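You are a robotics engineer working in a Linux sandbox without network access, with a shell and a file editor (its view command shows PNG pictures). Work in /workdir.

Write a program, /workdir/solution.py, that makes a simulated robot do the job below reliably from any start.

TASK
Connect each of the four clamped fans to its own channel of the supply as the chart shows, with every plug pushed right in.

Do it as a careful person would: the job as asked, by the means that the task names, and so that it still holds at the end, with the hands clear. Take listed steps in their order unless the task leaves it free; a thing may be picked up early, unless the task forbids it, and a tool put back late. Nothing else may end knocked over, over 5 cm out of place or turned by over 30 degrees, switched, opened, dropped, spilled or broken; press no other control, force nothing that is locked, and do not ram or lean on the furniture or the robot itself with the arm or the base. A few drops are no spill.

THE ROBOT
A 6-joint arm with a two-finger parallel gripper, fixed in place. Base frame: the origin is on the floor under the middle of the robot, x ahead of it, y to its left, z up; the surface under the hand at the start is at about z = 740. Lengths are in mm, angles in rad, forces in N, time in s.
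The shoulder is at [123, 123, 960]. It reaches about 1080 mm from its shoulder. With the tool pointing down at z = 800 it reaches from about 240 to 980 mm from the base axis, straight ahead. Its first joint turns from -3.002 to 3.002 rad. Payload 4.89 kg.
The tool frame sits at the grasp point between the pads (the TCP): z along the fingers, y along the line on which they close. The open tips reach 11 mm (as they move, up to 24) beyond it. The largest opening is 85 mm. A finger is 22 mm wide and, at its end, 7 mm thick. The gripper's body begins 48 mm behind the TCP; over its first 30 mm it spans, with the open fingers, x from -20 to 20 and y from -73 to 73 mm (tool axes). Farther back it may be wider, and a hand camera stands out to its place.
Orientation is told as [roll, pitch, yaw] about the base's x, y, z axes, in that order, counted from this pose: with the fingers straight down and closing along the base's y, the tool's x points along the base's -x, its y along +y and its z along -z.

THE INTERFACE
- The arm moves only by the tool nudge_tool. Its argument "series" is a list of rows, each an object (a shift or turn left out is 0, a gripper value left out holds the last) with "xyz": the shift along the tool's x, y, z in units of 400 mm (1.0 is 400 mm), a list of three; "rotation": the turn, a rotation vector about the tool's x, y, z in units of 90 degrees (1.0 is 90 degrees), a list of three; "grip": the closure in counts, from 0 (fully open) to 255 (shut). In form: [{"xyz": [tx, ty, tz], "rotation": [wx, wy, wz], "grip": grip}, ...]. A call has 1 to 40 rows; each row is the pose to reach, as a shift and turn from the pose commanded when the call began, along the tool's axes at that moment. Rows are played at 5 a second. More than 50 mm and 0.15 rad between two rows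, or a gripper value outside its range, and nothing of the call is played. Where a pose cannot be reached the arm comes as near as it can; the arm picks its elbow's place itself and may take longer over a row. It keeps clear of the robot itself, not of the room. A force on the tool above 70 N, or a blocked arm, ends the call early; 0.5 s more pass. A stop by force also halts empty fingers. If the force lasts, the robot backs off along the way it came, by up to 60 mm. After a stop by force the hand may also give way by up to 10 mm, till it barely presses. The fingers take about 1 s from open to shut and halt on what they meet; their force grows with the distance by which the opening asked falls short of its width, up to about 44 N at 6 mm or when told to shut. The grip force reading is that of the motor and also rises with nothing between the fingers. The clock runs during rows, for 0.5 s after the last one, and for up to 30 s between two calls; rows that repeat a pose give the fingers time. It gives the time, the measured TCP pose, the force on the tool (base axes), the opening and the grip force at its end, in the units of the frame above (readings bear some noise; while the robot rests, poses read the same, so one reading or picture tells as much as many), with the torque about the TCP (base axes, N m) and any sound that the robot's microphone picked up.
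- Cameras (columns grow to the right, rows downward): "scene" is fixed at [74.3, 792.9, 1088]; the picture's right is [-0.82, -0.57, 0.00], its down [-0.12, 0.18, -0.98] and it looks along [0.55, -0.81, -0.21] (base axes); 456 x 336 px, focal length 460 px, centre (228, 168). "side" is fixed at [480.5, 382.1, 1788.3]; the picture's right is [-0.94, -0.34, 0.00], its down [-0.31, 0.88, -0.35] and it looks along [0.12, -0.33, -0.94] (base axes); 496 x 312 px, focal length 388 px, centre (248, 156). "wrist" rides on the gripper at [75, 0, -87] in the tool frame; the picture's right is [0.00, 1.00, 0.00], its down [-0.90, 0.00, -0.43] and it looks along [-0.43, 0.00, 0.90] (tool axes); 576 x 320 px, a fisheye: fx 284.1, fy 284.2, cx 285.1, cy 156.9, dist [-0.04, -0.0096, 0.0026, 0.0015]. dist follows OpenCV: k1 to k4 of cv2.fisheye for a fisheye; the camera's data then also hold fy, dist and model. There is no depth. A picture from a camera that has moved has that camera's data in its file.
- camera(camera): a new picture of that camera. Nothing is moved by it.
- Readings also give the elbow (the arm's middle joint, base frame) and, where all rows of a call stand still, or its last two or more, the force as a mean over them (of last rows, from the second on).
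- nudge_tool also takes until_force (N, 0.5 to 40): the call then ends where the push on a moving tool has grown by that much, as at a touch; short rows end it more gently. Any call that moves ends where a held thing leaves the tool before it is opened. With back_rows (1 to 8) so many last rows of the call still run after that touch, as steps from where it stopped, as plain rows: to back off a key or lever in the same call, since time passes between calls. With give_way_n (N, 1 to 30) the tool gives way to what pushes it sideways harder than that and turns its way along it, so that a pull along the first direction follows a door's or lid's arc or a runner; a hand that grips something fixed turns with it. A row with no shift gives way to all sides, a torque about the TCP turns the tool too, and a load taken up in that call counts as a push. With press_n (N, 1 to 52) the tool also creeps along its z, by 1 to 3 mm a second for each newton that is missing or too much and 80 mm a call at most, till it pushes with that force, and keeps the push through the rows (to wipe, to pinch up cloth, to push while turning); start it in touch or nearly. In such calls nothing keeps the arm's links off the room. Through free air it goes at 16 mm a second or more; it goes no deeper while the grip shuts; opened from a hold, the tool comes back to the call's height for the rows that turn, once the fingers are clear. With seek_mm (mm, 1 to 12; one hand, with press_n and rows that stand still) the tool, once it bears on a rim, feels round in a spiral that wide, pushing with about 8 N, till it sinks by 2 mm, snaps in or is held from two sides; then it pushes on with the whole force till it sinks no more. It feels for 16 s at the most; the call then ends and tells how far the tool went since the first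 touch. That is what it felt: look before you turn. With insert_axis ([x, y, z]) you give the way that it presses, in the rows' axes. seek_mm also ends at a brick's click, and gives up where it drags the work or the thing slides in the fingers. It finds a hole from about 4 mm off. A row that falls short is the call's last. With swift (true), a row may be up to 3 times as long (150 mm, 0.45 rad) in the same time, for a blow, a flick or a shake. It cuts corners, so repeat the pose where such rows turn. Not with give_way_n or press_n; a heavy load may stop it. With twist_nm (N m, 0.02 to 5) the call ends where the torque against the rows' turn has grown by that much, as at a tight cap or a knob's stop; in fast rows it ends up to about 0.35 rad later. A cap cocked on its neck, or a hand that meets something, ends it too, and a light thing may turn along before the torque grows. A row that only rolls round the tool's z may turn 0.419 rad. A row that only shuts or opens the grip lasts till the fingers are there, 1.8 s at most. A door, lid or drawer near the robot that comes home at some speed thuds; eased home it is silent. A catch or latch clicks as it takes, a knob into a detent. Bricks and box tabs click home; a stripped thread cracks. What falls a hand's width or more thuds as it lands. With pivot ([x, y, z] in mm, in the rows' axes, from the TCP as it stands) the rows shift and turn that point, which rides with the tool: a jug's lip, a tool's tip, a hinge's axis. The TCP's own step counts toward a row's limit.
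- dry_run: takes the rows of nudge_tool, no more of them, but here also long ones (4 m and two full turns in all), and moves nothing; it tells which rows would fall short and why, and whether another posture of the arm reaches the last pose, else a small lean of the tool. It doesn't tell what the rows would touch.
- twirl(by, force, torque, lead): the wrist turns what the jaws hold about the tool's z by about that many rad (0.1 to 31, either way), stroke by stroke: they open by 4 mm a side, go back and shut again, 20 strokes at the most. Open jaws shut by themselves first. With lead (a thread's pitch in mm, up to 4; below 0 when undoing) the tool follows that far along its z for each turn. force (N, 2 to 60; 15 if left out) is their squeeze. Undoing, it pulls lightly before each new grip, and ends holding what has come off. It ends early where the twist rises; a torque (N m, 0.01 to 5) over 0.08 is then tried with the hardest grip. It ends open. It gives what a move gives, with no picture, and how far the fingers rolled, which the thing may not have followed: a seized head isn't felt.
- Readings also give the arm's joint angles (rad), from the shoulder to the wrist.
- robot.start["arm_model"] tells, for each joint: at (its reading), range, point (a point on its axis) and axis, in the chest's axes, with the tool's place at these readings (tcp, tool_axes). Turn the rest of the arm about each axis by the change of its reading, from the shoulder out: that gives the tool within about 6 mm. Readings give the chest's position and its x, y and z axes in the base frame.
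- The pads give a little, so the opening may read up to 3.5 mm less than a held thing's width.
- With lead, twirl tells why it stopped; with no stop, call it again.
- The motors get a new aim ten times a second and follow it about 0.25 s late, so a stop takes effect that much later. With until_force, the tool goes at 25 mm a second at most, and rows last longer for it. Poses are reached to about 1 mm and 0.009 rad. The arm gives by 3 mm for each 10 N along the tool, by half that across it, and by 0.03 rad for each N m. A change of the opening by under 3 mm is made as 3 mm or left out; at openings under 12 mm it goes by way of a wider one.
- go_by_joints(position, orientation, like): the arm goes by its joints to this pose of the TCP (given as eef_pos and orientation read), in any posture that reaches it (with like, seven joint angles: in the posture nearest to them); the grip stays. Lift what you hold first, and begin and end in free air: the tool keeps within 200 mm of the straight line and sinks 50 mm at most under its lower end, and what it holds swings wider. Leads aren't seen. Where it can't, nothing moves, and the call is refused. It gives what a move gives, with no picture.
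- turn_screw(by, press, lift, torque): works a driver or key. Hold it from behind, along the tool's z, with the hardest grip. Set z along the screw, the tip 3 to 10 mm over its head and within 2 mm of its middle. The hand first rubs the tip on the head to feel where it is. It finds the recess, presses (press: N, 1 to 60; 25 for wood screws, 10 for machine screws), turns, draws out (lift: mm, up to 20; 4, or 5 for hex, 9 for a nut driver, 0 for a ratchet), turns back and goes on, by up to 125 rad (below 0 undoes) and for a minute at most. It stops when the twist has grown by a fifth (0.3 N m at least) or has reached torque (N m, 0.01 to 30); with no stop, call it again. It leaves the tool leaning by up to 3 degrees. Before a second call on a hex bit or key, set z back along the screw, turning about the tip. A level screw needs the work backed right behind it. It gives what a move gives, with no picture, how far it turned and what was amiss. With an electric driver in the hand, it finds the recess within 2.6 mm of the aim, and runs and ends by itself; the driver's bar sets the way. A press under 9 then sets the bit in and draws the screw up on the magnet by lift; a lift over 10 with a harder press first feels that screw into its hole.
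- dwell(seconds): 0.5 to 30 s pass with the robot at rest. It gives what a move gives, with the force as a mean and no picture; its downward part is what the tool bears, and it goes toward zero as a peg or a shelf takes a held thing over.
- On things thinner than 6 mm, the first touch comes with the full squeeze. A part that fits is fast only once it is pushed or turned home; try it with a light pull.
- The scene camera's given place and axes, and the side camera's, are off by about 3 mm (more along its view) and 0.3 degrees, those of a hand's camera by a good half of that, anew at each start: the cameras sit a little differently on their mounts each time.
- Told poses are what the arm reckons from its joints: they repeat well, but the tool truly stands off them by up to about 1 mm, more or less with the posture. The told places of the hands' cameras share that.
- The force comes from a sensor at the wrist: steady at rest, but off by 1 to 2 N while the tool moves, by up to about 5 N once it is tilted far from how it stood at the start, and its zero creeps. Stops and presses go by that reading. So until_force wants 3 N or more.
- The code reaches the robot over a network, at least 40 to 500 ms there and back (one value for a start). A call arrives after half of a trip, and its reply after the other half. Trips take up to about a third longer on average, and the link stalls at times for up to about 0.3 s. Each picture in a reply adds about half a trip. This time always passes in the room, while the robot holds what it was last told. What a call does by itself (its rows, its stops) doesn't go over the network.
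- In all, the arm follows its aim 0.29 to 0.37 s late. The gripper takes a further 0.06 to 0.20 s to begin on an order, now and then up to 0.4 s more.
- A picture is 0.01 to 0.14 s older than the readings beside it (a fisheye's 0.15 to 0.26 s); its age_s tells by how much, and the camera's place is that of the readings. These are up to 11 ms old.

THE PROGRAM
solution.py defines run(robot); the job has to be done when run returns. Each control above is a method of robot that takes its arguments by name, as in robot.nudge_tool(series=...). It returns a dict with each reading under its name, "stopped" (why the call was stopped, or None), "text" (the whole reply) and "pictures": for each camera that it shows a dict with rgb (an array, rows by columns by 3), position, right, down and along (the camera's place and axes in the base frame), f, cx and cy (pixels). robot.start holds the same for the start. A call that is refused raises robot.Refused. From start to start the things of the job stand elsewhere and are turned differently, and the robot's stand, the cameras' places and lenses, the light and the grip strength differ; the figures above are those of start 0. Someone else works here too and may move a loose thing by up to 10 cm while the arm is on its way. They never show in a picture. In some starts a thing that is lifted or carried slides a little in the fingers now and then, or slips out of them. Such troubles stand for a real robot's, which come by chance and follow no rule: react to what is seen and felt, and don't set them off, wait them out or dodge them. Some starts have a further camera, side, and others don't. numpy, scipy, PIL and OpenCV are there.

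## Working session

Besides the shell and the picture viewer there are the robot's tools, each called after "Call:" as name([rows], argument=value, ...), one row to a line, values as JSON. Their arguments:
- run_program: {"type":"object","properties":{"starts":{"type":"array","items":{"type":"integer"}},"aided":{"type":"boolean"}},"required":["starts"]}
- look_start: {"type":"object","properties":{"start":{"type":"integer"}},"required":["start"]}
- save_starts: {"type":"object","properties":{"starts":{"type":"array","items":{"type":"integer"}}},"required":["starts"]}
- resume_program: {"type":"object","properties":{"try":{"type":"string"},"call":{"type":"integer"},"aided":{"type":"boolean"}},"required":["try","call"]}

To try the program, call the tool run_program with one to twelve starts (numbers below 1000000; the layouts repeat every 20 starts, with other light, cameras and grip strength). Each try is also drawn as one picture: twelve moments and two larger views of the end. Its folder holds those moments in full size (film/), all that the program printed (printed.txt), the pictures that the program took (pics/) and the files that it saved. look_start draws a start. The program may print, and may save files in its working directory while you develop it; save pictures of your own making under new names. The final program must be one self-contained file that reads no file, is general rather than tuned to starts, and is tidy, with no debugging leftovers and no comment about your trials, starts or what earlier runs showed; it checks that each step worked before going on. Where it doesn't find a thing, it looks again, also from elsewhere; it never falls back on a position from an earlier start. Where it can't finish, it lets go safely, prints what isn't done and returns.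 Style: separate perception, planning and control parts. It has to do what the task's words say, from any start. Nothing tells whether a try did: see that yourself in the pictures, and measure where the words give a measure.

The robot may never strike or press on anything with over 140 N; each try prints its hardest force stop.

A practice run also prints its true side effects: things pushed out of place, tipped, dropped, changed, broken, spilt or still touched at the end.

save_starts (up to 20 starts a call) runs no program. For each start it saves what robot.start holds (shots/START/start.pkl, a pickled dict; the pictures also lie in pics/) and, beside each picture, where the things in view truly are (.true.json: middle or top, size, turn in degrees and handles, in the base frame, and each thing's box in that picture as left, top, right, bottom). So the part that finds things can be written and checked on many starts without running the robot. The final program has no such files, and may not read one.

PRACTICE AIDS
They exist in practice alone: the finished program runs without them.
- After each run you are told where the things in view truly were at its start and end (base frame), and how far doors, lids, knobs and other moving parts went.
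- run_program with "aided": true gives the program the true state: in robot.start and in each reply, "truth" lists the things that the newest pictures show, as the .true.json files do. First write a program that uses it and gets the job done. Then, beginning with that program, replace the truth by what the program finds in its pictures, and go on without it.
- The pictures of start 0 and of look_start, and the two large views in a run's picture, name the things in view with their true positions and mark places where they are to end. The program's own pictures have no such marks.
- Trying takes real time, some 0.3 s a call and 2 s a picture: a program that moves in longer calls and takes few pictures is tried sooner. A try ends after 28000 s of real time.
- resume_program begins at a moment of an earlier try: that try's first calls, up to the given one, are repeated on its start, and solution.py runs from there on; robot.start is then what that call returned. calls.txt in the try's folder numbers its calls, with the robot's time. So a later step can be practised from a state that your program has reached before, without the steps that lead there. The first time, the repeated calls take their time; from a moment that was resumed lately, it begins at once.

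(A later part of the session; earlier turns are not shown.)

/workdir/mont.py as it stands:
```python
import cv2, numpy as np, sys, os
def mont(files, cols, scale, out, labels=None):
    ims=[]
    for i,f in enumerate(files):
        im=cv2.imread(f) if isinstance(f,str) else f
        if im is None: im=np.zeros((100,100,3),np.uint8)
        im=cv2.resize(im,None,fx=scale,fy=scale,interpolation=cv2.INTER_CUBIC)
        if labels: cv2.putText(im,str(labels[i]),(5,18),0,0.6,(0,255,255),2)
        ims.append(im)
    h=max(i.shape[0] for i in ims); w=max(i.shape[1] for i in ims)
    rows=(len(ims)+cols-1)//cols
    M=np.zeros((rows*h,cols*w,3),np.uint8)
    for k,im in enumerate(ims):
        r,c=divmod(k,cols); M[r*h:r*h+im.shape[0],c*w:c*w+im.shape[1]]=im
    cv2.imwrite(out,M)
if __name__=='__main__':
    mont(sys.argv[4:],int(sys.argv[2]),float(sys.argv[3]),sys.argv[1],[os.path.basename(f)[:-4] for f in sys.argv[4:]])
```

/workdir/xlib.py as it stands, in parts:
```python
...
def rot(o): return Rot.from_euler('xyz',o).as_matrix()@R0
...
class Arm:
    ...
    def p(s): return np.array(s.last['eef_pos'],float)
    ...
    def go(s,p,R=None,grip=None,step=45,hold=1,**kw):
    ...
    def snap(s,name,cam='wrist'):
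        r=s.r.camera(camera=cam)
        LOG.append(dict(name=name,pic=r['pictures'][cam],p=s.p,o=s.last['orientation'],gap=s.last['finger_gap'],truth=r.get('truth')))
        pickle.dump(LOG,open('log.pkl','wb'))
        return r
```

```bash
cd /workdir; ls runs/002_start0 runs/002_start0/pics; head -40 runs/002_start0/printed.txt; cat runs/002_start0/calls.txt | head; cat > showlog.py <<'E'
import pickle,sys,cv2
from mont import *
L=pickle.load(open(sys.argv[1]+'/log.pkl','rb'))
idx=[int(a) for a in sys.argv[5:]] or range(len(L))
mont([L[i]['pic']['rgb'][...,::-1].copy() for i in idx],int(sys.argv[3]),float(sys.argv[4]),sys.argv[2],[f"{i} {L[i]['name']}" for i in idx])
E
python3 showlog.py runs/002_start0 v/a.png 2 1.7 0 1 2 3 4 5;python3 showlog.py runs/002_start0 v/b.png 2 1.7 6 7 8 9 10 11
```

```text
runs/002_start0:
calls.txt
film
film.png
log.pkl
pics
printed.txt
solution.py

runs/002_start0/pics:
000_scene.json
000_scene.png
000_side.json
000_side.png
000_wrist.json
000_wrist.png
002_wrist.json
002_wrist.png
004_wrist.json
004_wrist.png
007_wrist.json
007_wrist.png
009_wrist.json
009_wrist.png
011_wrist.json
011_wrist.png
014_wrist.json
014_wrist.png
016_wrist.json
016_wrist.png
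018_wrist.json
018_wrist.png
021_wrist.json
021_wrist.png
023_wrist.json
023_wrist.png
026_wrist.json
026_wrist.png
028_wrist.json
028_wrist.png
030_wrist.json
030_wrist.png
go [ 620   60 1050] -> [619.5, 59.9, 1049.7] [-0.002, 0.0, -0.002] F [-0.3, 0.6, -0.2] T [-0.08, -0.03, 0.0] gap 85.2 0.0 stop None [] t 1.9 1.1
t: 1.9
eef_pos: [619.5, 59.9, 1049.7]
orientation: [-0.002, 0.0, -0.002]
force: [-0.3, 0.6, -0.2]
wrist_torque: [-0.08, -0.03, 0.0]
finger_gap: 85.2
grasp_force: 0.0
joint angles: [-0.133, 0.152, 0.0, 1.646, 1.798, 1.573, -0.133]
elbow: [125.1, -1.9, 1380.0]
joints allow a turn about the tool's z of: [3.142, -2.793]
chest position: [0.1, 0.1, 959.9]
chest axes: [[1.0, 0.0001, 0.0], [-0.0001, 1.0, 0.0], [0.0, 0.0, 1.0]]
taken dict_keys(['stopped', 'text', 'taken', 'truth', 'pictures'])
go [ 650   60 1000] -> [650.9, 60.4, 1000.5] [0.0, -0.499, 0.0] F [0.4, -1.1, 1.3] T [0.17, 0.15, 0.06] gap 85.2 0.1 stop None [] t 4.1 0.7
go [700  60 900] -> [699.5, 60.5, 899.6] [0.0, -0.499, 0.0] F [0.5, -0.1, 0.7] T [0.03, 0.12, 0.0] gap 85.2 0.1 stop None [] t 6.0 0.9
go [700  60 800] -> [700.3, 59.5, 800.1] [0.0, -0.499, 0.0] F [0.6, -0.7, 0.8] T [0.13, 0.13, 0.04] gap 85.2 0.1 stop None [] t 7.9 1.0
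go [700 220 800] -> [699.6, 220.1, 800.0] [0.0, -0.499, 0.0] F [1.3, -0.7, 0.9] T [0.11, 0.23, 0.04] gap 85.2 0.0 stop None [] t 10.1 1.0
go [ 700 -130  800] -> [700.8, -130.4, 800.3] [0.004, -0.501, 0.0] F [0.8, 0.3, 1.6] T [-0.02, 0.21, -0.05] gap 85.2 0.1 stop None [] t 13.0 1.3
go [ 715 -130  790] -> [715.5, -129.8, 790.0] [-0.002, 0.0, 0.002] F [-0.1, 1.4, 0.7] T [-0.2, 0.0, -0.01] gap 85.2 0.0 stop None [] t 15.1 0.7
go [720  60 790] -> [719.7, 60.3, 789.3] [-0.003, 0.0, 0.002] F [-0.5, 0.7, 0.4] T [-0.09, -0.08, -0.01] gap 85.2 0.0 stop None [] t 17.5 1.3
go [650  36 790] -> [650.0, 36.4, 789.9] [0.004, -0.009, -0.005] F [0.0, 1.1, 1.2] T [-0.15, 0.01, 0.0] gap 85.2 0.0 stop None [] t 19.2 0.7
go [676 -44 790] -> [676.7, -43.3, 790.5] [-0.003, 0.009, 0.003] F [0.2, 0.7, 0.5] T [-0.1, 0.04, 0.0] gap 85.2 0.1 stop None [] t 21.8 0.8
go [620  36 790] -> [619.6, 34.9, 789.7] [-0.001, 0.0, 1.553] F [0.0, 0.7, -0.1] T [-0.1, 0.0, -0.01] gap 85.2 0.0 stop None [] t 26.4 1.4
go [584 -97 775] -> [584.3, -96.8, 774.1] [-0.002, 0.0, 2.599] F [0.5, 1.0, 0.3] T [-0.14, 0.08, 0.0] gap 85.2 0.0 stop None [] t 29.6 1.1
go [ 592 -180  775] -> [586.7, -116.7, 774.5] [-0.004, 0.0, 2.597] F [-0.3, 0.8, 1.0] T [-0.1, -0.02, 0.0] gap 85.2 0.1 stop None [] t 31.0 0.4
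go [ 592 -180  875] -> [592.3, -178.9, 875.6] [-0.005, 0.004, 1.0] F [-0.3, 0.2, 0.2] T [-0.01, -0.03, -0.02] gap 85.2 0.1 stop None [] t 34.9 1.4
go [ 592.3 -178.9  875.6] -> [592.3, -178.8, 875.6] [-0.005, 0.003, 0.992] F [-0.3, -0.2, 0.2] T [0.04, -0.03, -0.01] gap 52.4 0.0 stop None [] t 37.4 0.9
go [ 592.3 -178.8  875.6] -> [592.3, -178.8, 875.6] [-0.005, 0.003, 0.992] F [-0.4, 0.0, 0.2] T [0.0, -0.05, -0.01] gap 35.3 0.1 stop None [] t 39.4 0.6
go [ 592.3 -178.8  875.6] -> [592.3, -178.8, 875.6] [-0.005, 0.003, 0.992] F [-0.4, 0.0, 0.6] T [0.01, -0.05, -0.01] gap 25.1 0.1 stop None [] t 41.4 0.7
go [ 592.3 -178.8  875.6] -> [592.3, -178.8, 875.6] [-0.005, 0.003, 0.992] F [-0.4, -0.1, 0.4] T [0.02, -0.04, -0.01] gap 18.3 0.1 stop None [] t 44.0 1.3
go [ 592.3 -178.8  875.6] -> [592.3, -178.8, 875.6] [-0.005, 0.003, 0.992] F [-0.3, 0.4, 0.1] T [-0.05, -0.04, -0.02] gap 11.2 0.0 stop None [] t 46.0 0.9
1 1.9 s nudge_tool
2 2.1 s camera
3 4.1 s nudge_tool
4 4.3 s camera
5 6.0 s nudge_tool
6 6.2 s camera
7 7.9 s nudge_tool
8 8.1 s camera
9 10.1 s nudge_tool
10 10.3 s camera
```

View /workdir/v/a.png

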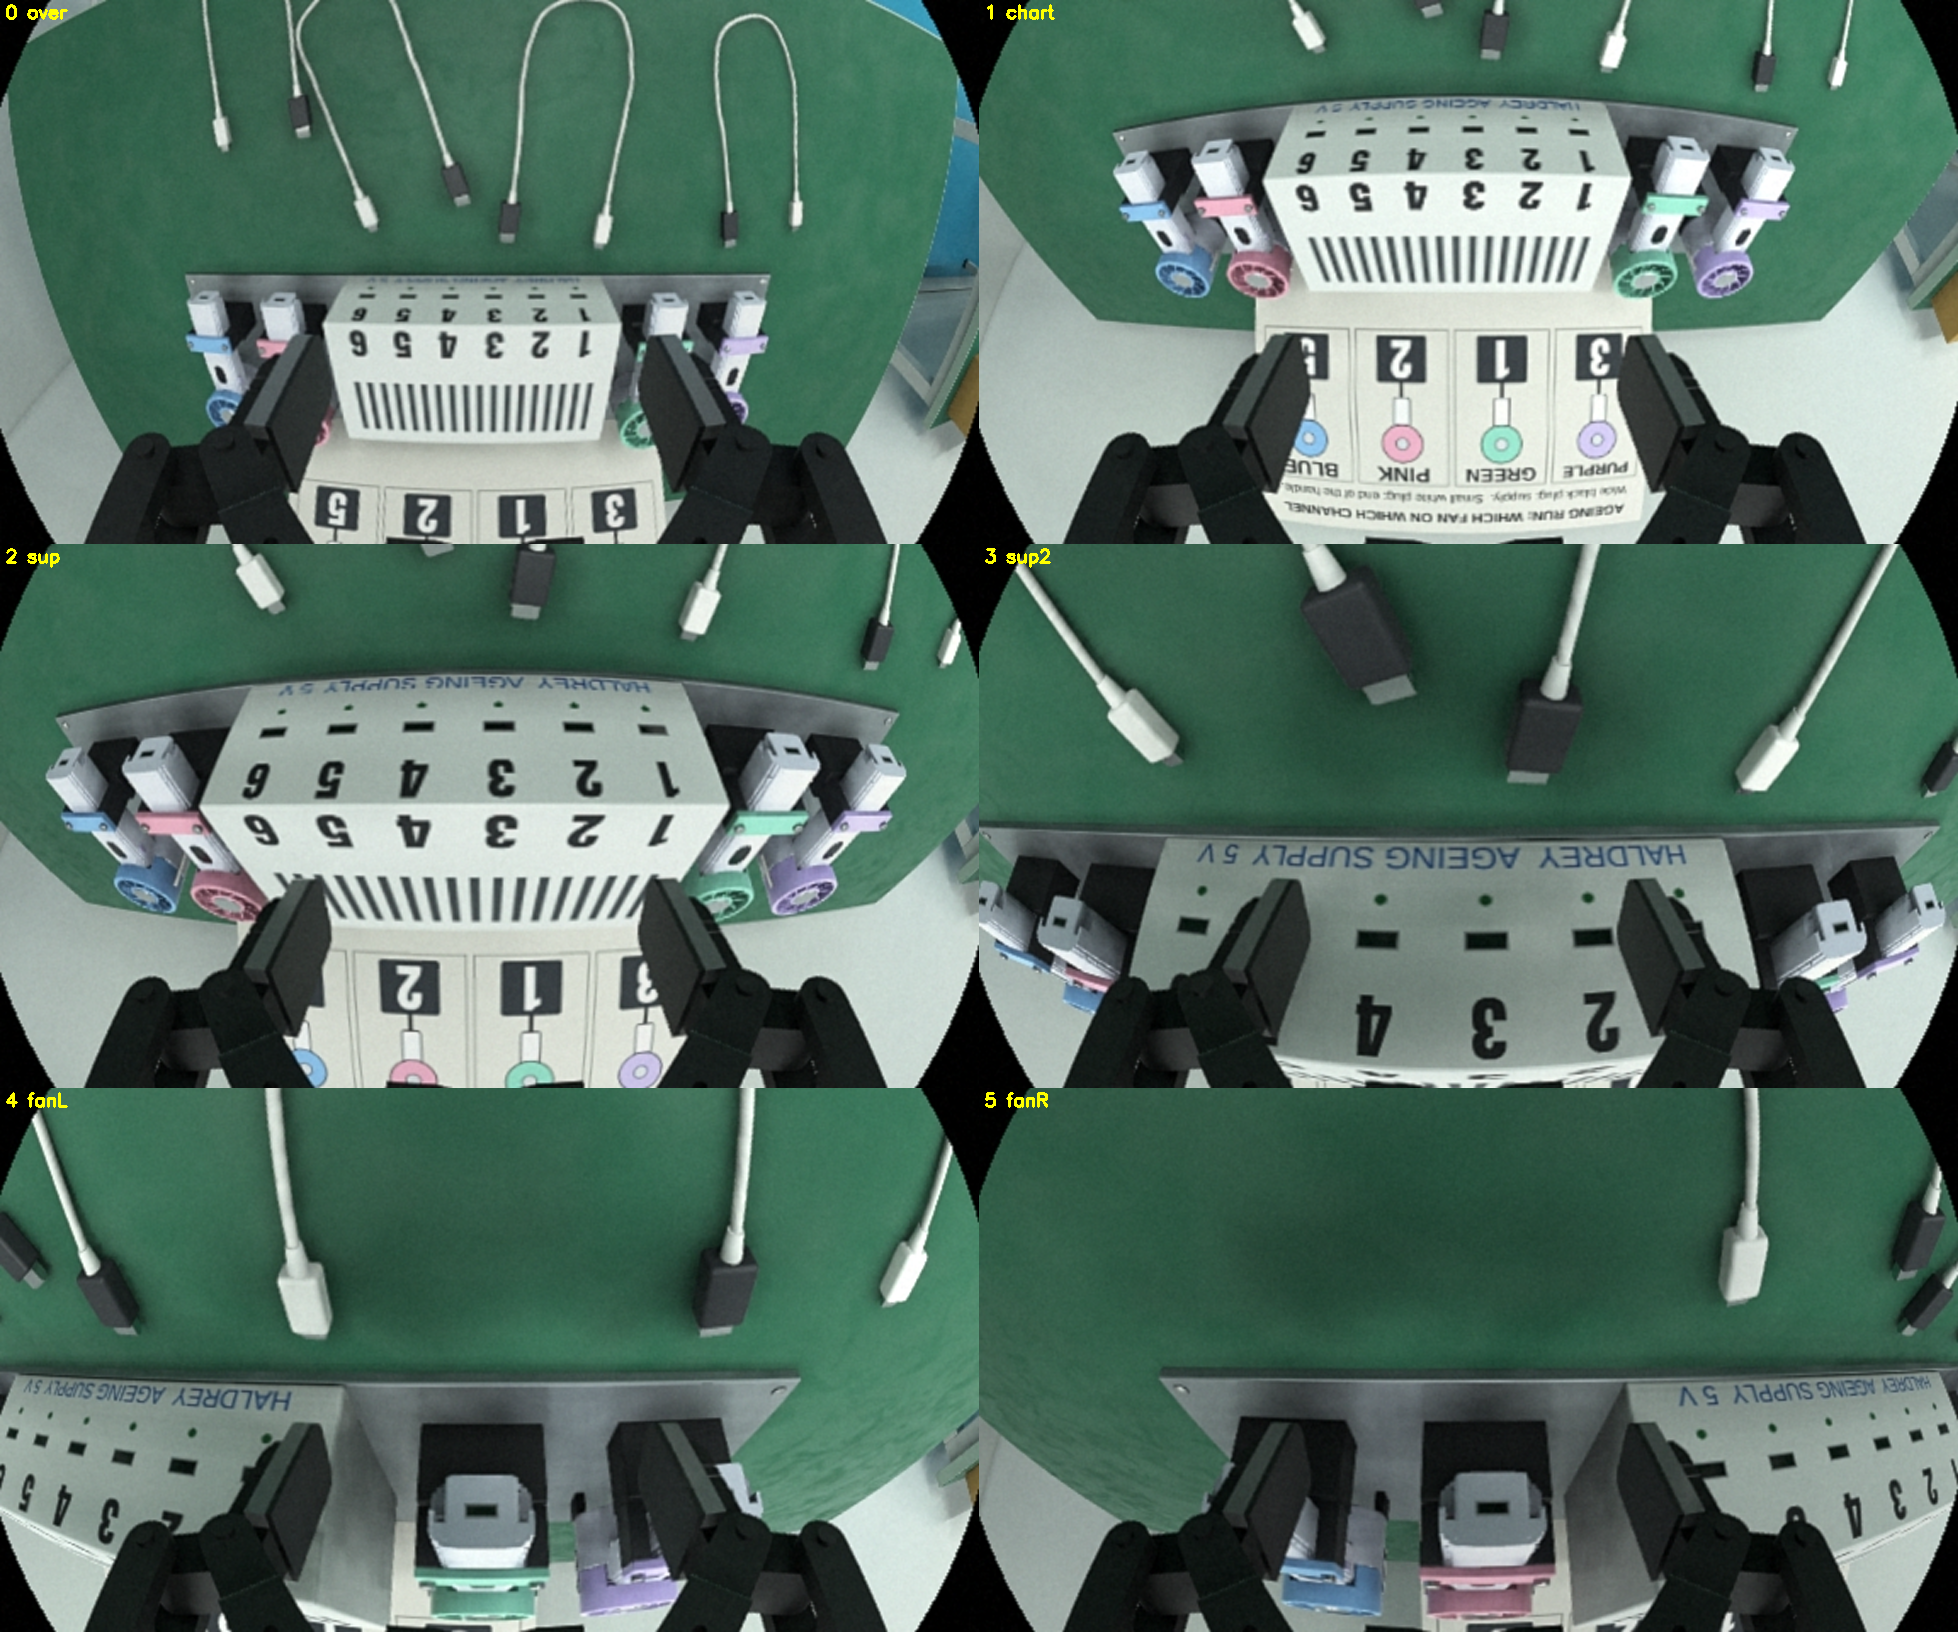

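View /workdir/v/b.png

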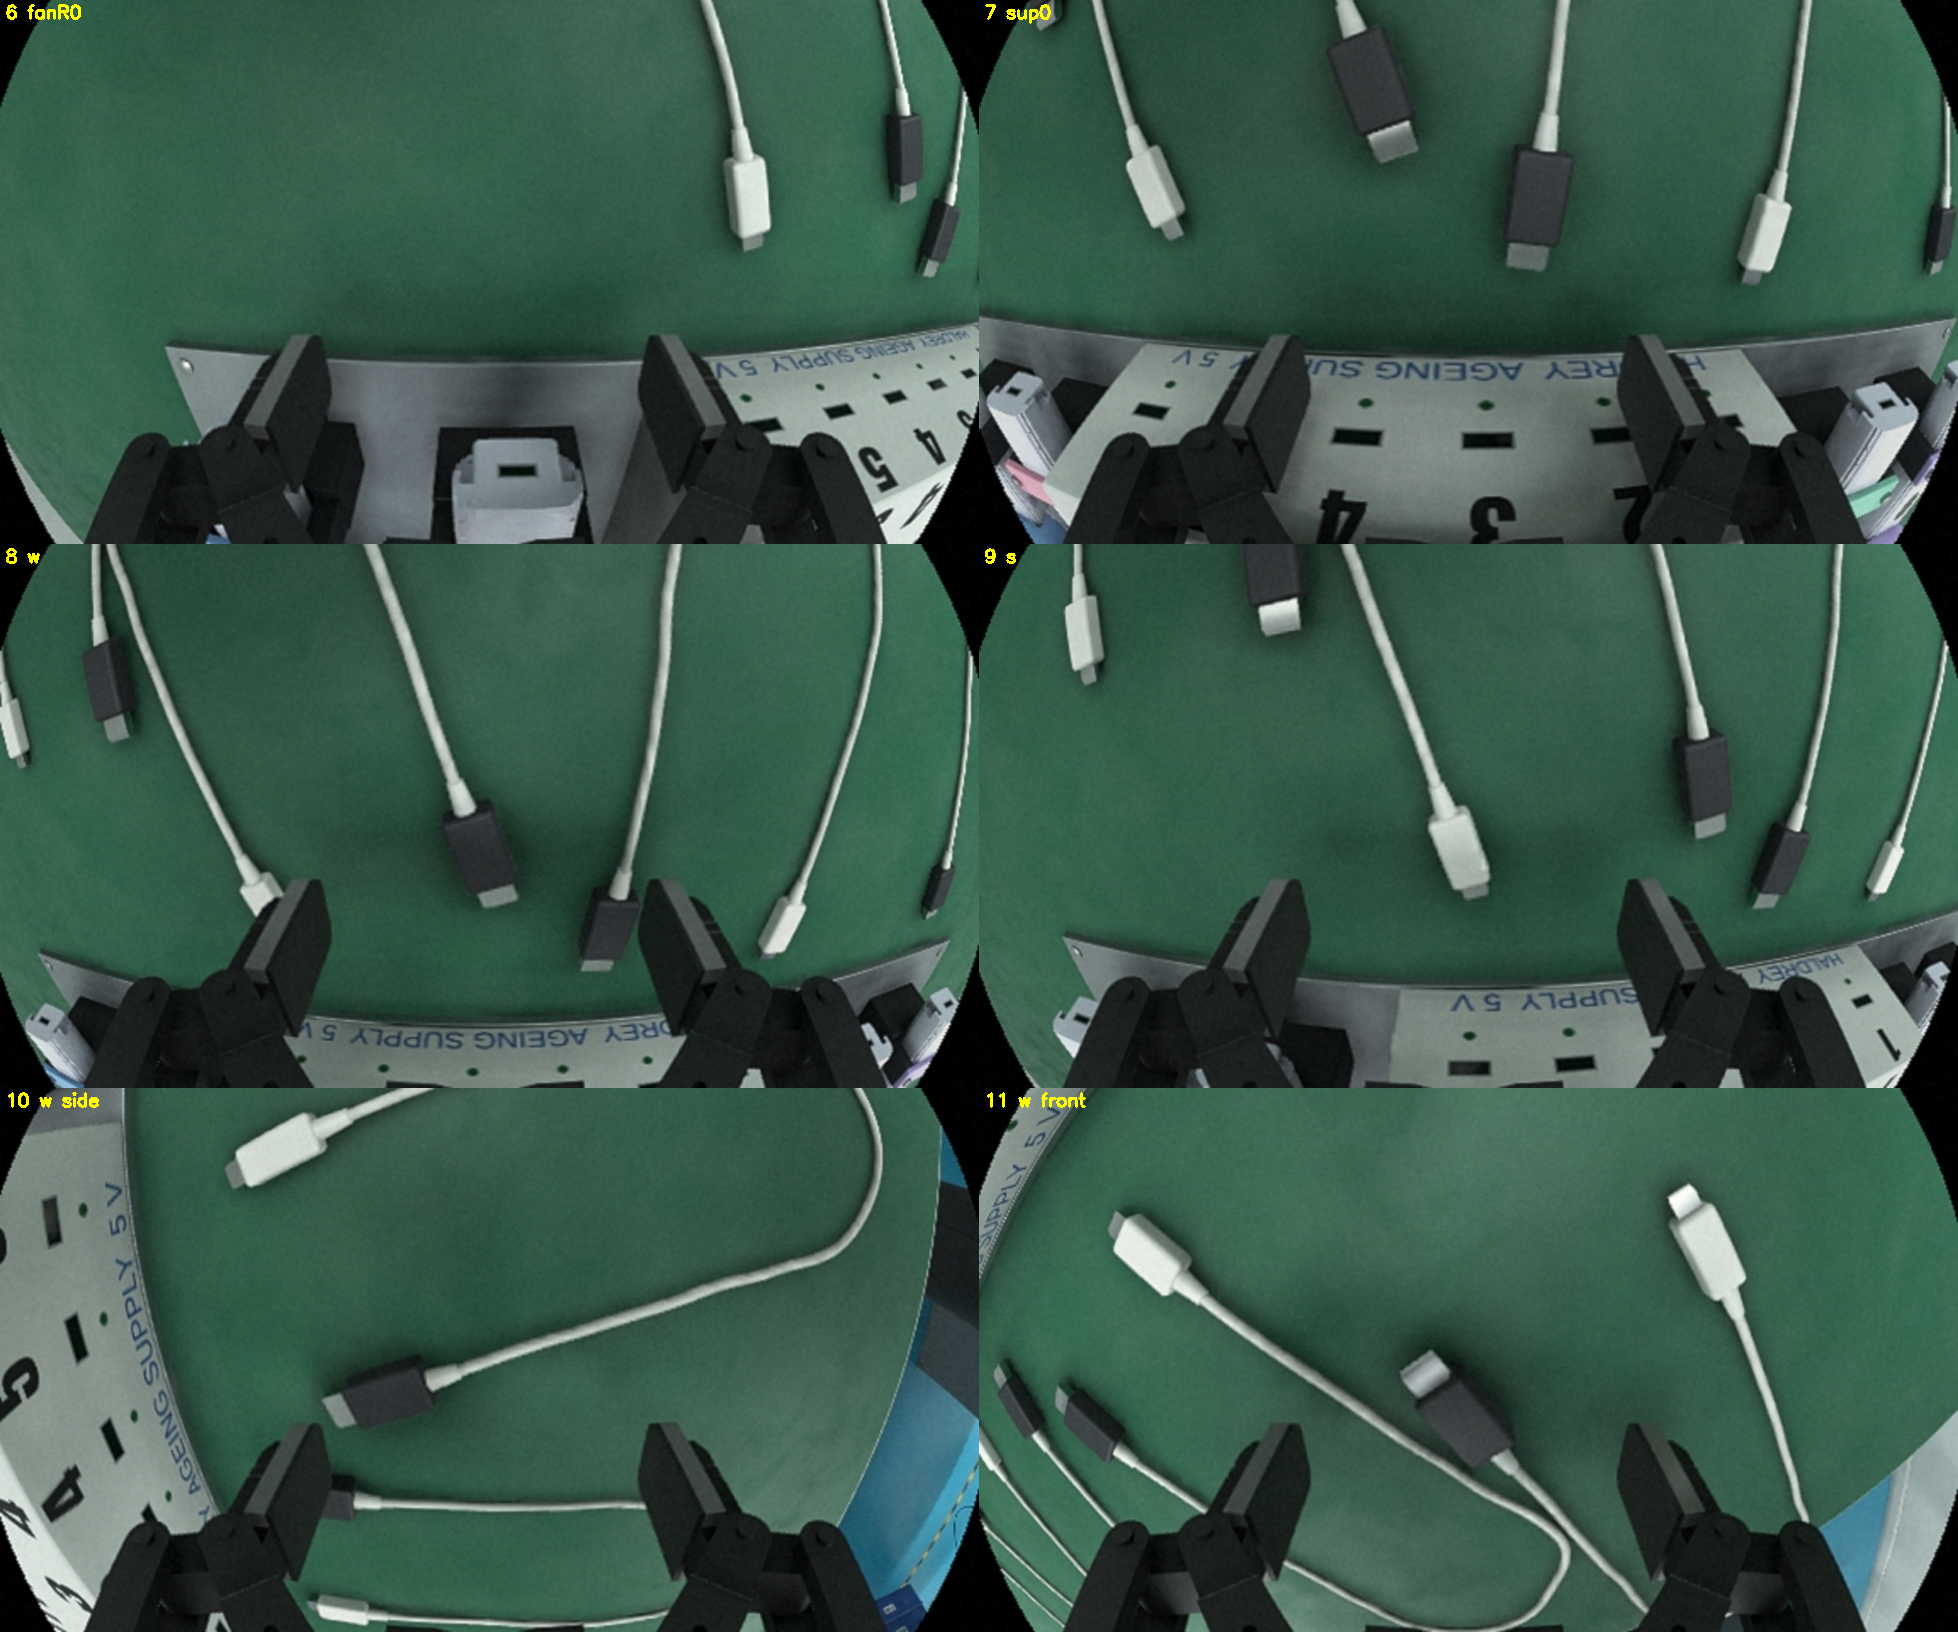

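```bash
cd /workdir; cat > cam.py <<'E'
import numpy as np, cv2, pickle
np.set_printoptions(precision=2,suppress=True,linewidth=200)
class Cam:
    def __init__(s,pic):
        s.rgb=np.asarray(pic['rgb']); s.o=np.array(pic['position'],float)
        M=np.array([pic['right'],pic['down'],pic['along']],float); u,_,vt=np.linalg.svd(M); s.M=u@vt
        s.f=np.array([pic['f'],pic.get('fy',pic['f'])]); s.c=np.array([pic['cx'],pic['cy']])
        s.k=np.array(pic['dist']) if pic.get('model')=='fisheye' else None
    def proj(s,P):
        q=(np.asarray(P,float)-s.o)@s.M.T
        r=np.hypot(q[...,0],q[...,1])+1e-9
        if s.k is None: sc=1/q[...,2]
        else:
            t=np.arctan2(r,q[...,2]); t2=t*t; k=s.k
            sc=t*(1+t2*(k[0]+t2*(k[1]+t2*(k[2]+t2*k[3]))))/r
        return q[...,:2]*sc[...,None]*s.f+s.c
    def ray(s,uv):
        d=(np.asarray(uv,float)-s.c)/s.f
        if s.k is None: v=np.concatenate([d,np.ones_like(d[...,:1])],-1)
        else:
            td=np.linalg.norm(d,axis=-1)+1e-9; t=td.copy(); k=s.k
            for _ in range(8):
                t2=t*t; t=td/(1+t2*(k[0]+t2*(k[1]+t2*(k[2]+t2*k[3]))))
            v=np.concatenate([d*(np.sin(t)/td)[...,None],np.cos(t)[...,None]],-1)
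        v=v@s.M
        return v/np.linalg.norm(v,axis=-1,keepdims=True)
    def plane(s,o,a,b,na,nb,res):
        A,B=np.meshgrid(np.arange(na)*res,np.arange(nb)*res)
        P=np.array(o,float)+A[...,None]*np.array(a)+B[...,None]*np.array(b)
        uv=s.proj(P).astype(np.float32)
        return cv2.remap(s.rgb,uv[...,0],uv[...,1],cv2.INTER_CUBIC)
def tri(obs):
    A=np.zeros((3,3));b=np.zeros(3)
    for c,uv in obs:
        d=c.ray(uv); P=np.eye(3)-np.outer(d,d); A+=P; b+=P@c.o
    X=np.linalg.solve(A,b)
    return X,[np.round(c.proj(X)-uv,1) for c,uv in obs]
E
cat > m1.py <<'E'
from cam import *
L=pickle.load(open('runs/002_start0/log.pkl','rb'))
C=[Cam(l['pic']) for l in L]
def px(i,x,y):
    k=i%6; r,c=divmod(k,2)
    return C[i],np.array([(x-c*979+.5)/1.7-.5,(y-r*544+.5)/1.7-.5])
def ref(o,r=10):
    c,uv=o
    g=c.rgb.astype(float).mean(2); u,v=np.round(uv).astype(int)
    w=g[v-r:v+r+1,u-2*r:u+2*r+1]
    m=(w<(w[r,2*r]+np.median(w))/2).astype(np.uint8)
    n,lab=cv2.connectedComponents(m); m=lab==lab[r,2*r]
    yy,xx=np.nonzero(m)
    return c,np.array([xx.mean()+u-2*r,yy.mean()+v-r])
S={'3':[(0,493,297),(1,1473,130),(2,498,726),(3,1486,941),(7,1488,440)],
'4':[(0,450,296),(1,1419,130),(2,420,726),(3,1377,939),(7,1356,437)],
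'5':[(0,408,296),(1,1366,131),(2,343,728),(5,1782,1461),(6,839,411)],
'6':[(0,367,296),(1,1315,133),(2,273,732),(6,762,425),(9,1468,1068)],
'2':[(0,537,297),(1,1527,131),(2,578,727),(3,1593,937),(4,182,1466)],
'1':[(0,579,297),(1,1578,132),(2,652,730)],
'pink':[(0,284,300),(1,1212,149),(2,148,748),(3,1058,918),(5,1492,1507),(6,517,470)],
'green':[(0,668,300),(1,1686,147),(2,792,749),(3,1841,927),(4,481,1510)],
'purple':[(0,748,299),(1,1775,158),(2,879,754),(3,1933,905)],
'blue':[(0,204,299),(1,1135,160),(2,72,758)],
}
for k,v in S.items():
    print(k,*tri([ref(px(*o),6) for o in v]))
S={'plateR':[(0,185,274),(1,1113,132),(2,55,719),(5,1160,1368),(6,165,343)],
'plateL':[(0,770,275),(1,1798,128),(2,899,712),(4,800,1369)],
'supTR':[(0,324,323),(1,1263,176),(2,200,805)],
'supTL':[(0,620,324),(1,1631,175),(2,729,804)],
'supBackR':[(0,348,438),(1,1309,291)],
'supBackL':[(0,600,440),(1,1592,291)],
'chart2':[(0,427,512),(1,1401,359),(2,410,987)],
'chart1':[(0,521,516),(1,1501,360),(2,532,988)],
'discpink':[(1,1402,443),(2,412,1078)],
'discgreen':[(1,1501,443),(2,531,1080)],
'discpurple':[(1,1597,439),(2,640,1072)],
'headblue':[(0,228,409),(1,1183,275),(2,145,884)],
'headpurple':[(1,1724,273),(2,806,886)],
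'headgreen':[(1,1644,276),(2,720,899)],
'strapblue':[(0,209,344),(1,1143,210),(2,86,822)],
'strappink':[(1,1225,207),(2,170,824)],
'strapgreen':[(1,1675,205),(2,770,823)],
'strappurple':[(0,744,344),(1,1763,209),(2,866,821)],
}
for k,v in S.items():
    print(k,*tri([px(*o) for o in v]))
E
python3 m1.py
```

```text
3 [740.23  66.14 785.58] [array([-0. ,  0.6]), array([-0.1, -0.5]), array([-0.3, -1. ]), array([-0.8,  0.6]), array([1.7, 0.5])]
4 [740.06  30.7  785.61] [array([0.3, 0.5]), array([ 0.3, -0.3]), array([-0.3, -0.8]), array([-0.2,  0.3]), array([-0.8,  0.1])]
5 [740.99  -5.68 784.47] [array([-0. ,  0.7]), array([ 0.3, -0.3]), array([-0.7, -0.8]), array([ 0.4, -0.4]), array([0.1, 0.6])]
6 [740.33 -41.33 784.74] [array([-0.1,  0.7]), array([ 0.1, -0.4]), array([-0.4, -1.2]), array([0. , 0.6]), array([0.4, 0.4])]
2 [741.12 102.43 784.68] [array([0.1, 0.8]), array([0.3, 0. ]), array([ 0.1, -0.4]), array([ 0.2, -0.4]), array([-1.2, -0.8])]
1 [739.22 137.3  786.98] [array([-0.3,  0.2]), array([ 0., -0.]), array([ 0.6, -0.3])]
pink [ 740.79 -120.62  792.36] [array([0.7, 0.6]), array([ 0.7, -0.5]), array([-3.1,  2.4]), array([ 0.2, -1.5]), array([ 1. , -1.8]), array([ 0.2, -0.5])]
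green [741.27 218.12 793.35] [array([-0.2,  0.7]), array([ 0.3, -0. ]), array([ 0.1, -0.5]), array([ 0.5, -0. ]), array([-0.8, -0.6])]
purple [744.43 305.11 790.4 ] [array([-0.8, -1.4]), array([0.2, 0.6]), array([1.9, 2.7]), array([-1.4, -1.5])]
blue [ 752.   -215.9   782.38] [array([ 0.3, -0.4]), array([-0.9,  0.1]), array([0.7, 0.5])]
plateR [ 742.01 -263.88  741.84] [array([0. , 0.5]), array([ 0. , -0.4]), array([ 0.4, -2.1]), array([-1.1,  2.2]), array([-0. ,  1.2])]
plateL [744.13 363.19 739.76] [array([ 0.2, -0. ]), array([-0.1, -0.3]), array([-0.7, -0.5]), array([0.7, 1.4])]
supTR [740.49 -67.4  827.83] [array([-0. , -0.3]), array([0.6, 1.2]), array([-0.8, -1.3])]
supTL [741.01 164.86 827.93] [array([ 0.1, -0.3]), array([-0.2,  0.9]), array([ 0.1, -0.7])]
supBackR [867.03 -68.39 830.96] [array([-0., -0.]), array([0., 0.])]
supBackL [870.43 166.39 828.67] [array([-0.,  0.]), array([ 0.1, -0. ])]
chart2 [968.46  -0.69 841.52] [array([0.2, 0.5]), array([ 0.3, -1. ]), array([-0.7,  0.5])]
chart1 [977.73  97.38 838.85] [array([0.2, 0.2]), array([ 0.4, -0.5]), array([-0.7,  0.3])]
discpink [1028.3    -3.77  912.64] [array([-0.1, -0. ]), array([0.1, 0. ])]
discgreen [1020.97   98.41  913.82] [array([ 0.6, -0.1]), array([-0.7,  0.1])]
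discpurple [1019.46  197.05  915.03] [array([-0.,  0.]), array([ 0.1, -0. ])]
headblue [ 868.4  -208.23  810.79] [array([1.3, 1.8]), array([-0.7, -1.9]), array([-1. ,  0.4])]
headpurple [867.75 302.11 811.81] [array([ 0.6, -0.7]), array([-0.8,  0.8])]
headgreen [858.87 213.61 820.22] [array([ 1.2, -1. ]), array([-1.6,  1.2])]
strapblue [ 780.86 -203.43  811.07] [array([-0.3,  0. ]), array([0.8, 0.3]), array([-0.6, -0.5])]
strappink [ 784.08 -121.38  809.97] [array([-0., -0.]), array([0., 0.])]
strapgreen [782.08 216.43 811.21] [array([ 0.3, -0.4]), array([-0.4,  0.5])]
strappurple [779.41 299.29 812.53] [array([-0.2,  0.2]), array([ 0.3, -0.4]), array([-0. ,  0.2])]
```

```bash
cd /workdir; cat > m2.py <<'E'
from cam import *
from mont import mont
L=pickle.load(open('runs/002_start0/log.pkl','rb'))
C=[Cam(l['pic']) for l in L]
def grid(im,res,step=5):
    im=im[...,::-1].copy()
    for k in np.arange(0,im.shape[1],step/res): cv2.line(im,(int(k),0),(int(k),8),(0,255,255))
    for k in np.arange(0,im.shape[0],step/res): cv2.line(im,(0,int(k)),(8,int(k)),(0,255,255))
    return im
ims=[]
def plug(i,c,yaw,z):
    a=np.radians(yaw+90); d=np.array([np.cos(a),np.sin(a),0]); n=np.array([d[1],-d[0],0])
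    ims.append(grid(C[i].plane(np.array([*c,z])-30*d-15*n,d,n,600,300,0.1),0.1))
plug(7,(650,36),-72,751);plug(7,(683,82),-96,751);plug(10,(650,36),-72,751)
plug(7,(676,-44),-72,749);plug(9,(676,-44),-72,749);plug(11,(592,-180),-84,749)
ims.append(grid(C[3].plane([740.3,66.5+30,800],[0,-1,0],[0,0,-1],600,300,0.1),0.1))
ims.append(grid(C[7].plane([740.3,66.5+30,800],[0,-1,0],[0,0,-1],600,300,0.1),0.1))
ims.append(grid(C[7].plane([740.3,30.5+30,800],[0,-1,0],[0,0,-1],600,300,0.1),0.1))
ims.append(grid(C[5].plane([740.3,-120+30,807],[0,-1,0],[0,0,-1],600,300,0.1),0.1))
ims.append(grid(C[6].plane([740.3,-120+30,807],[0,-1,0],[0,0,-1],600,300,0.1),0.1))
ims.append(grid(C[4].plane([740.3,218+30,807],[0,-1,0],[0,0,-1],600,300,0.1),0.1))
mont(ims,3,1,'v/a.png')
E
python3 m2.py
```

```text
(no output)
```

View /workdir/v/a.png

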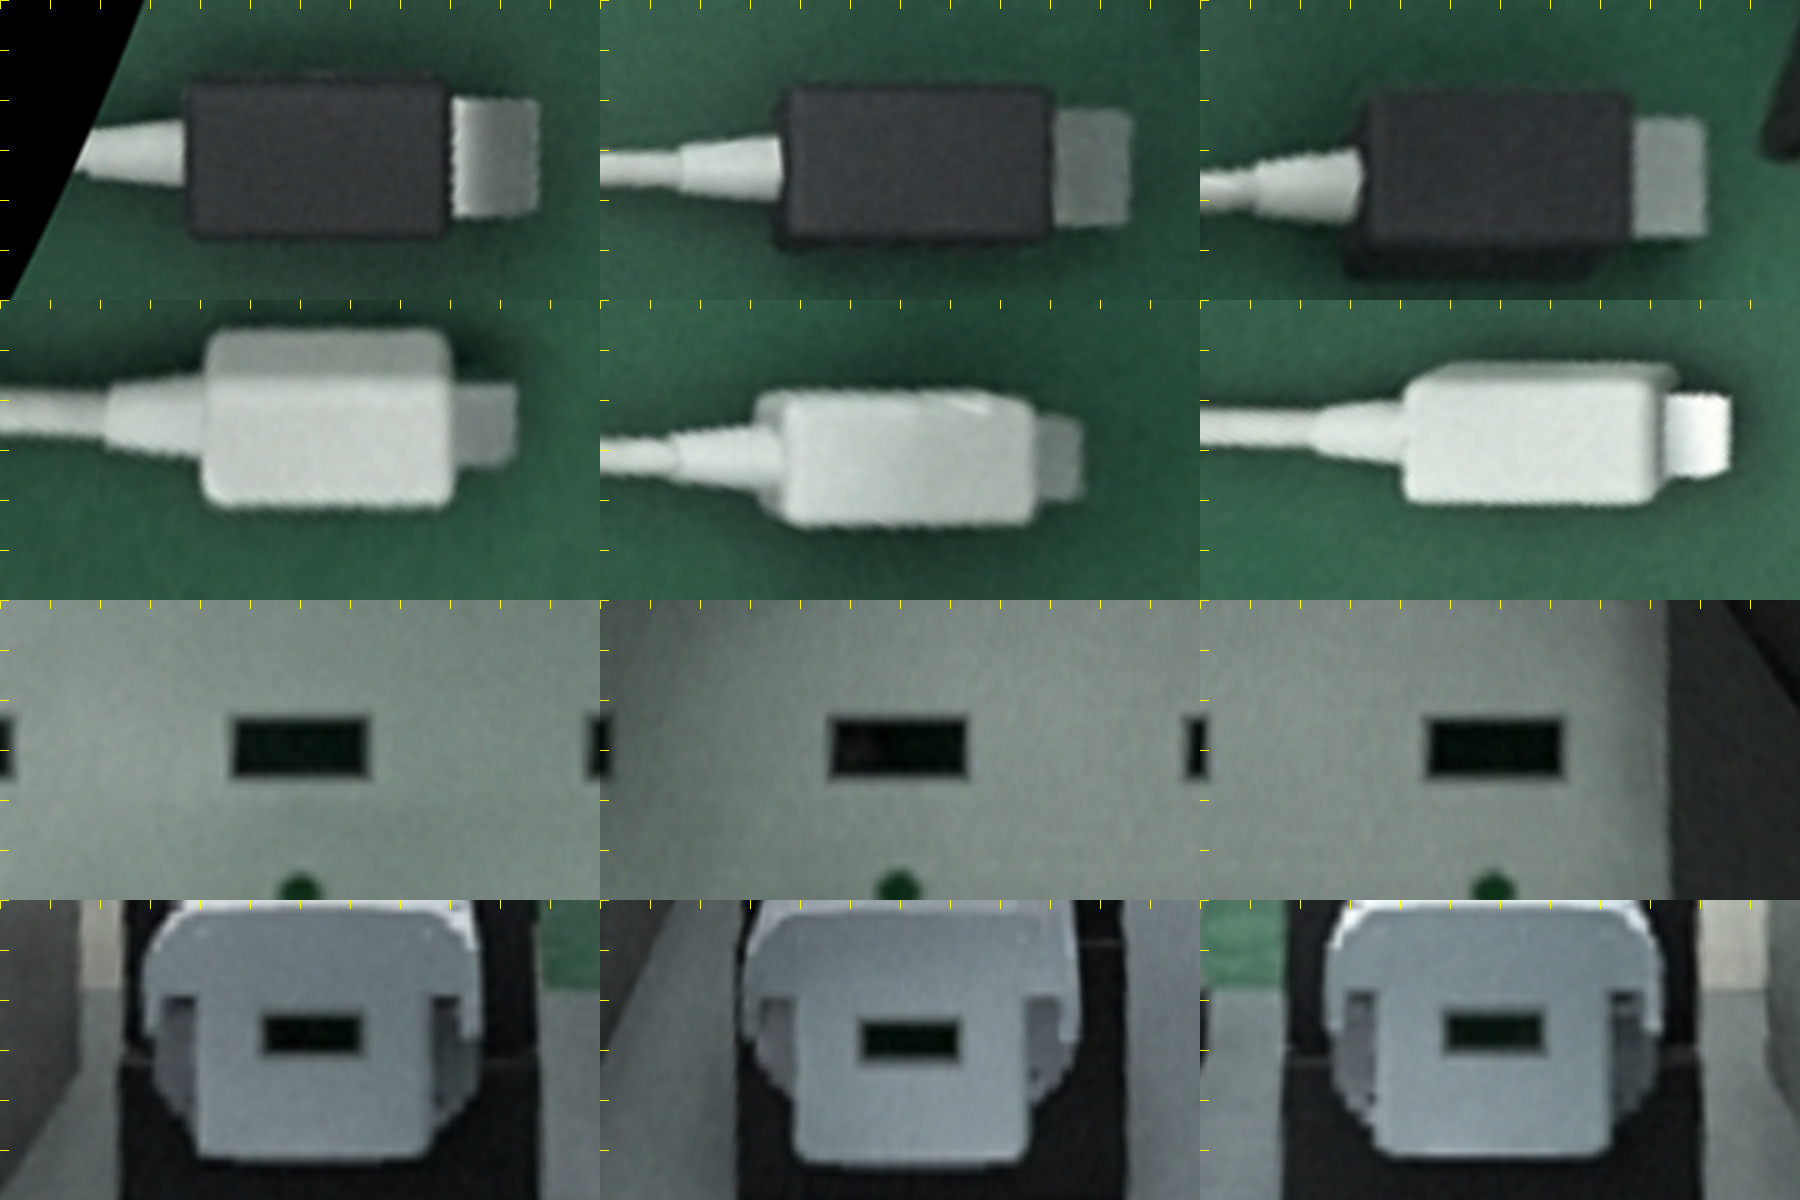

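```bash
cd /workdir; cat > e2.py <<'E'
def run(robot):
    a=Arm(robot)
    def fine(p,R,n=3):
        for i in range(n):
            a.go(p,R)
            if np.linalg.norm(a.p-p)<0.25: break
    def do(c,yaw,back,sock,tip,og):
        y=np.radians(yaw+90); d=np.array([np.cos(y),np.sin(y),0]); R=rot([0,0,y])
        g=np.array([*c,0.])-back*d
        a.go(g+[0,0,830],R,grip=og,hold=3); a.snap('above')
        fine(g+[0,0,772],R); a.snap('low')
        a.go(g+[0,0,755],R,until_force=4,step=3); zt=a.p[2]
        fine(g+[0,0,zt+2.0],R)
        a.go(a.p,grip=255,hold=3); z=a.p[2]; a.snap('held')
        a.go(a.p+[0,0,70]); a.snap('up')
        R=rot([0,0,0.003])
        dz=z-(745.3 if tip>25 else 744.3)
        t=np.array(sock)+[-tip,0,dz]
        a.go(t+[-30,0,20],R); a.snap('pre30')
        fine(t+[-15,0,0],R); a.snap('pre15')
        fine(t+[-4,0,0],R); a.snap('pre4'); a.snap('pre4','scene')
        for k in range(12):
            a.go(a.p+[2,0,0],R,hold=3)
            if k%3==0: a.snap(f'in{k}')
            print(a.last['text'].split('chest axes')[1][60:])
            if a.last['force'][0]<-30: break
        a.snap('in')
        a.go(a.p,grip=og,hold=3); a.snap('open')
        a.go(a.p+[0,0,80]); a.snap('after'); a.snap('after','scene'); a.snap('after','side')
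    do((683,82),-96,3,(740.3,138.5,785.2),26.5,160)
    t=[x for x in a.r.camera(camera='side')['truth'] if x['name']=='small plug']
    print(t)
    s=min(t,key=lambda x:np.hypot(x['centre'][0]-692,x['centre'][1]-166))
    do(s['centre'][:2],s['yaw'],2,(740.8,217.5,793.5),23,170)
E
cat xlib.py e2.py > solution.py
```

```text
(no output)
```

Call:
run_program(starts=[0], aided=true)

```text
start 0: the program ran to its end; ended at 91 s after 84 calls; force stops 0; side effects: none; picture: runs/003_start0/film.png
truly, at the start (base frame, mm): charging lead middle [562.0, 312.0, 742.0]; wide plug middle [686.0, 295.0, 745.0], turned -78.0 degrees; small plug middle [669.0, 377.0, 744.0], turned -78.0 degrees; charging lead middle [571.0, 137.0, 742.0]; wide plug middle [683.0, 82.0, 745.0], turned -96.0 degrees; small plug middle [692.0, 166.0, 744.0], turned -96.0 degrees; charging lead middle [551.0, -41.0, 742.0]; wide plug middle [650.0, 36.0, 745.0], turned -72.0 degrees; small plug middle [676.0, -44.0, 744.0], turned -72.0 degrees; charging lead middle [471.0, -151.0, 742.0]; wide plug middle [584.0, -97.0, 745.0], turned -84.0 degrees; small plug middle [592.0, -180.0, 744.0], turned -84.0 degrees
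truly, at the end (base frame, mm): charging lead middle [562.0, 312.0, 742.0]; wide plug middle [686.0, 295.0, 745.0], turned -78.0 degrees; small plug middle [669.0, 377.0, 744.0], turned -78.0 degrees; charging lead middle [609.0, 166.0, 750.0]; wide plug middle [724.0, 139.0, 784.0], turned -87.0 degrees; small plug middle [724.0, 212.0, 746.0], turned -86.0 degrees; charging lead middle [551.0, -41.0, 742.0]; wide plug middle [650.0, 36.0, 745.0], turned -72.0 degrees; small plug middle [676.0, -44.0, 744.0], turned -72.0 degrees; charging lead middle [471.0, -151.0, 742.0]; wide plug middle [584.0, -97.0, 745.0], turned -84.0 degrees; small plug middle [592.0, -180.0, 744.0], turned -84.0 degrees; channel chart middle [1021.0, 50.0, 873.0], turned -90.0 degrees
, 0.9, 1.2] T [-0.13, -0.02, 0.0] gap 13.3 43.5 stop None [] t 61.7 1.8
go [690.3 166.5 836.1] -> [689.4, 166.0, 835.4] [0.002, 0.001, -0.105] F [-0.2, 0.7, 0.3] T [-0.09, 0.0, -0.01] gap 13.3 43.9 stop None [] t 63.5 1.9
go [687.8 217.5 835.3] -> [688.0, 218.5, 835.0] [-0.007, -0.003, 0.003] F [0.1, 0.5, 1.4] T [-0.08, 0.02, 0.0] gap 12.7 43.7 stop None [] t 65.3 2.4
go [702.8 217.5 815.3] -> [702.4, 216.9, 815.3] [0.005, 0.0, 0.004] F [0.0, 0.0, 0.6] T [-0.01, 0.0, 0.01] gap 12.7 43.1 stop None [] t 66.9 1.3
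go [702.8 217.5 815.3] -> [703.3, 217.7, 815.3] [-0.002, -0.003, 0.003] F [-0.4, 0.9, 0.7] T [-0.13, -0.05, 0.0] gap 12.7 43.7 stop None [] t 68.1 0.9
go [702.8 217.5 815.3] -> [702.5, 217.1, 815.1] [0.005, 0.002, 0.004] F [-0.4, 0.6, 0.4] T [-0.08, -0.06, -0.01] gap 12.7 43.9 stop None [] t 69.3 0.9
go [713.8 217.5 815.3] -> [714.2, 218.3, 815.7] [-0.007, 0.003, 0.004] F [-0.2, 0.3, 0.3] T [-0.05, -0.01, 0.01] gap 12.7 43.6 stop None [] t 70.9 1.0
go [713.8 217.5 815.3] -> [712.9, 217.8, 815.6] [-0.002, -0.004, 0.003] F [0.4, 0.3, 0.3] T [-0.05, 0.06, 0.0] gap 12.7 43.4 stop None [] t 72.1 0.8
go [713.8 217.5 815.3] -> [714.6, 217.3, 814.8] [0.005, 0.0, 0.004] F [-0.1, 0.2, 0.1] T [-0.03, -0.01, 0.01] gap 12.7 43.5 stop None [] t 73.4 0.9
go [716.6 217.3 814.8] -> [716.0, 217.0, 814.8] [0.005, 0.002, 0.004] F [-0.4, 0.6, -0.1] T [-0.08, -0.04, 0.01] gap 12.7 43.9 stop None [] t 75.7 1.1

go [718.  217.  814.8] -> [716.5, 217.3, 814.8] [-0.009, 0.009, -0.007] F [-5.1, 0.2, 2.1] T [-0.12, 0.1, -0.03] gap 12.7 43.9 stop None [] t 77.6 1.3

go [718.5 217.3 814.8] -> [716.4, 216.8, 814.6] [0.002, 0.007, 0.005] F [-11.1, 1.1, 0.9] T [-0.1, 0.25, -0.03] gap 12.7 43.5 stop None [] t 79.2 1.0

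go [718.4 216.8 814.6] -> [716.4, 216.9, 814.6] [0.002, 0.005, 0.002] F [-16.5, -1.8, 1.5] T [-0.04, 0.33, -0.1] gap 12.7 43.4 stop None [] t 80.8 1.1
, 1.0]]
go [718.4 216.9 814.6] -> [716.4, 216.9, 814.5] [-0.005, 0.007, 0.009] F [-24.4, -0.8, 3.4] T [-0.12, 0.43, -0.12] gap 12.7 44.0 stop None [] t 82.8 1.1
, 1.0]]
go [718.4 216.9 814.5] -> [716.4, 217.0, 814.5] [0.003, 0.004, -0.003] F [-31.8, -1.2, 5.5] T [-0.22, 0.55, -0.15] gap 12.7 43.7 stop None [] t 84.4 1.1
, 1.0]]
go [716.4 217.  814.5] -> [716.4, 217.2, 814.5] [0.005, 0.004, -0.003] F [0.1, 1.1, 0.6] T [-0.15, 0.02, -0.01] gap 28.8 0.1 stop None [] t 87.6 1.9
go [716.4 217.2 894.5] -> [723.8, 217.5, 895.7] [0.005, -0.028, 0.005] F [1.0, 0.3, 0.4] T [-0.04, 0.13, -0.01] gap 28.8 0.0 stop None [] t 89.4 0.7
```

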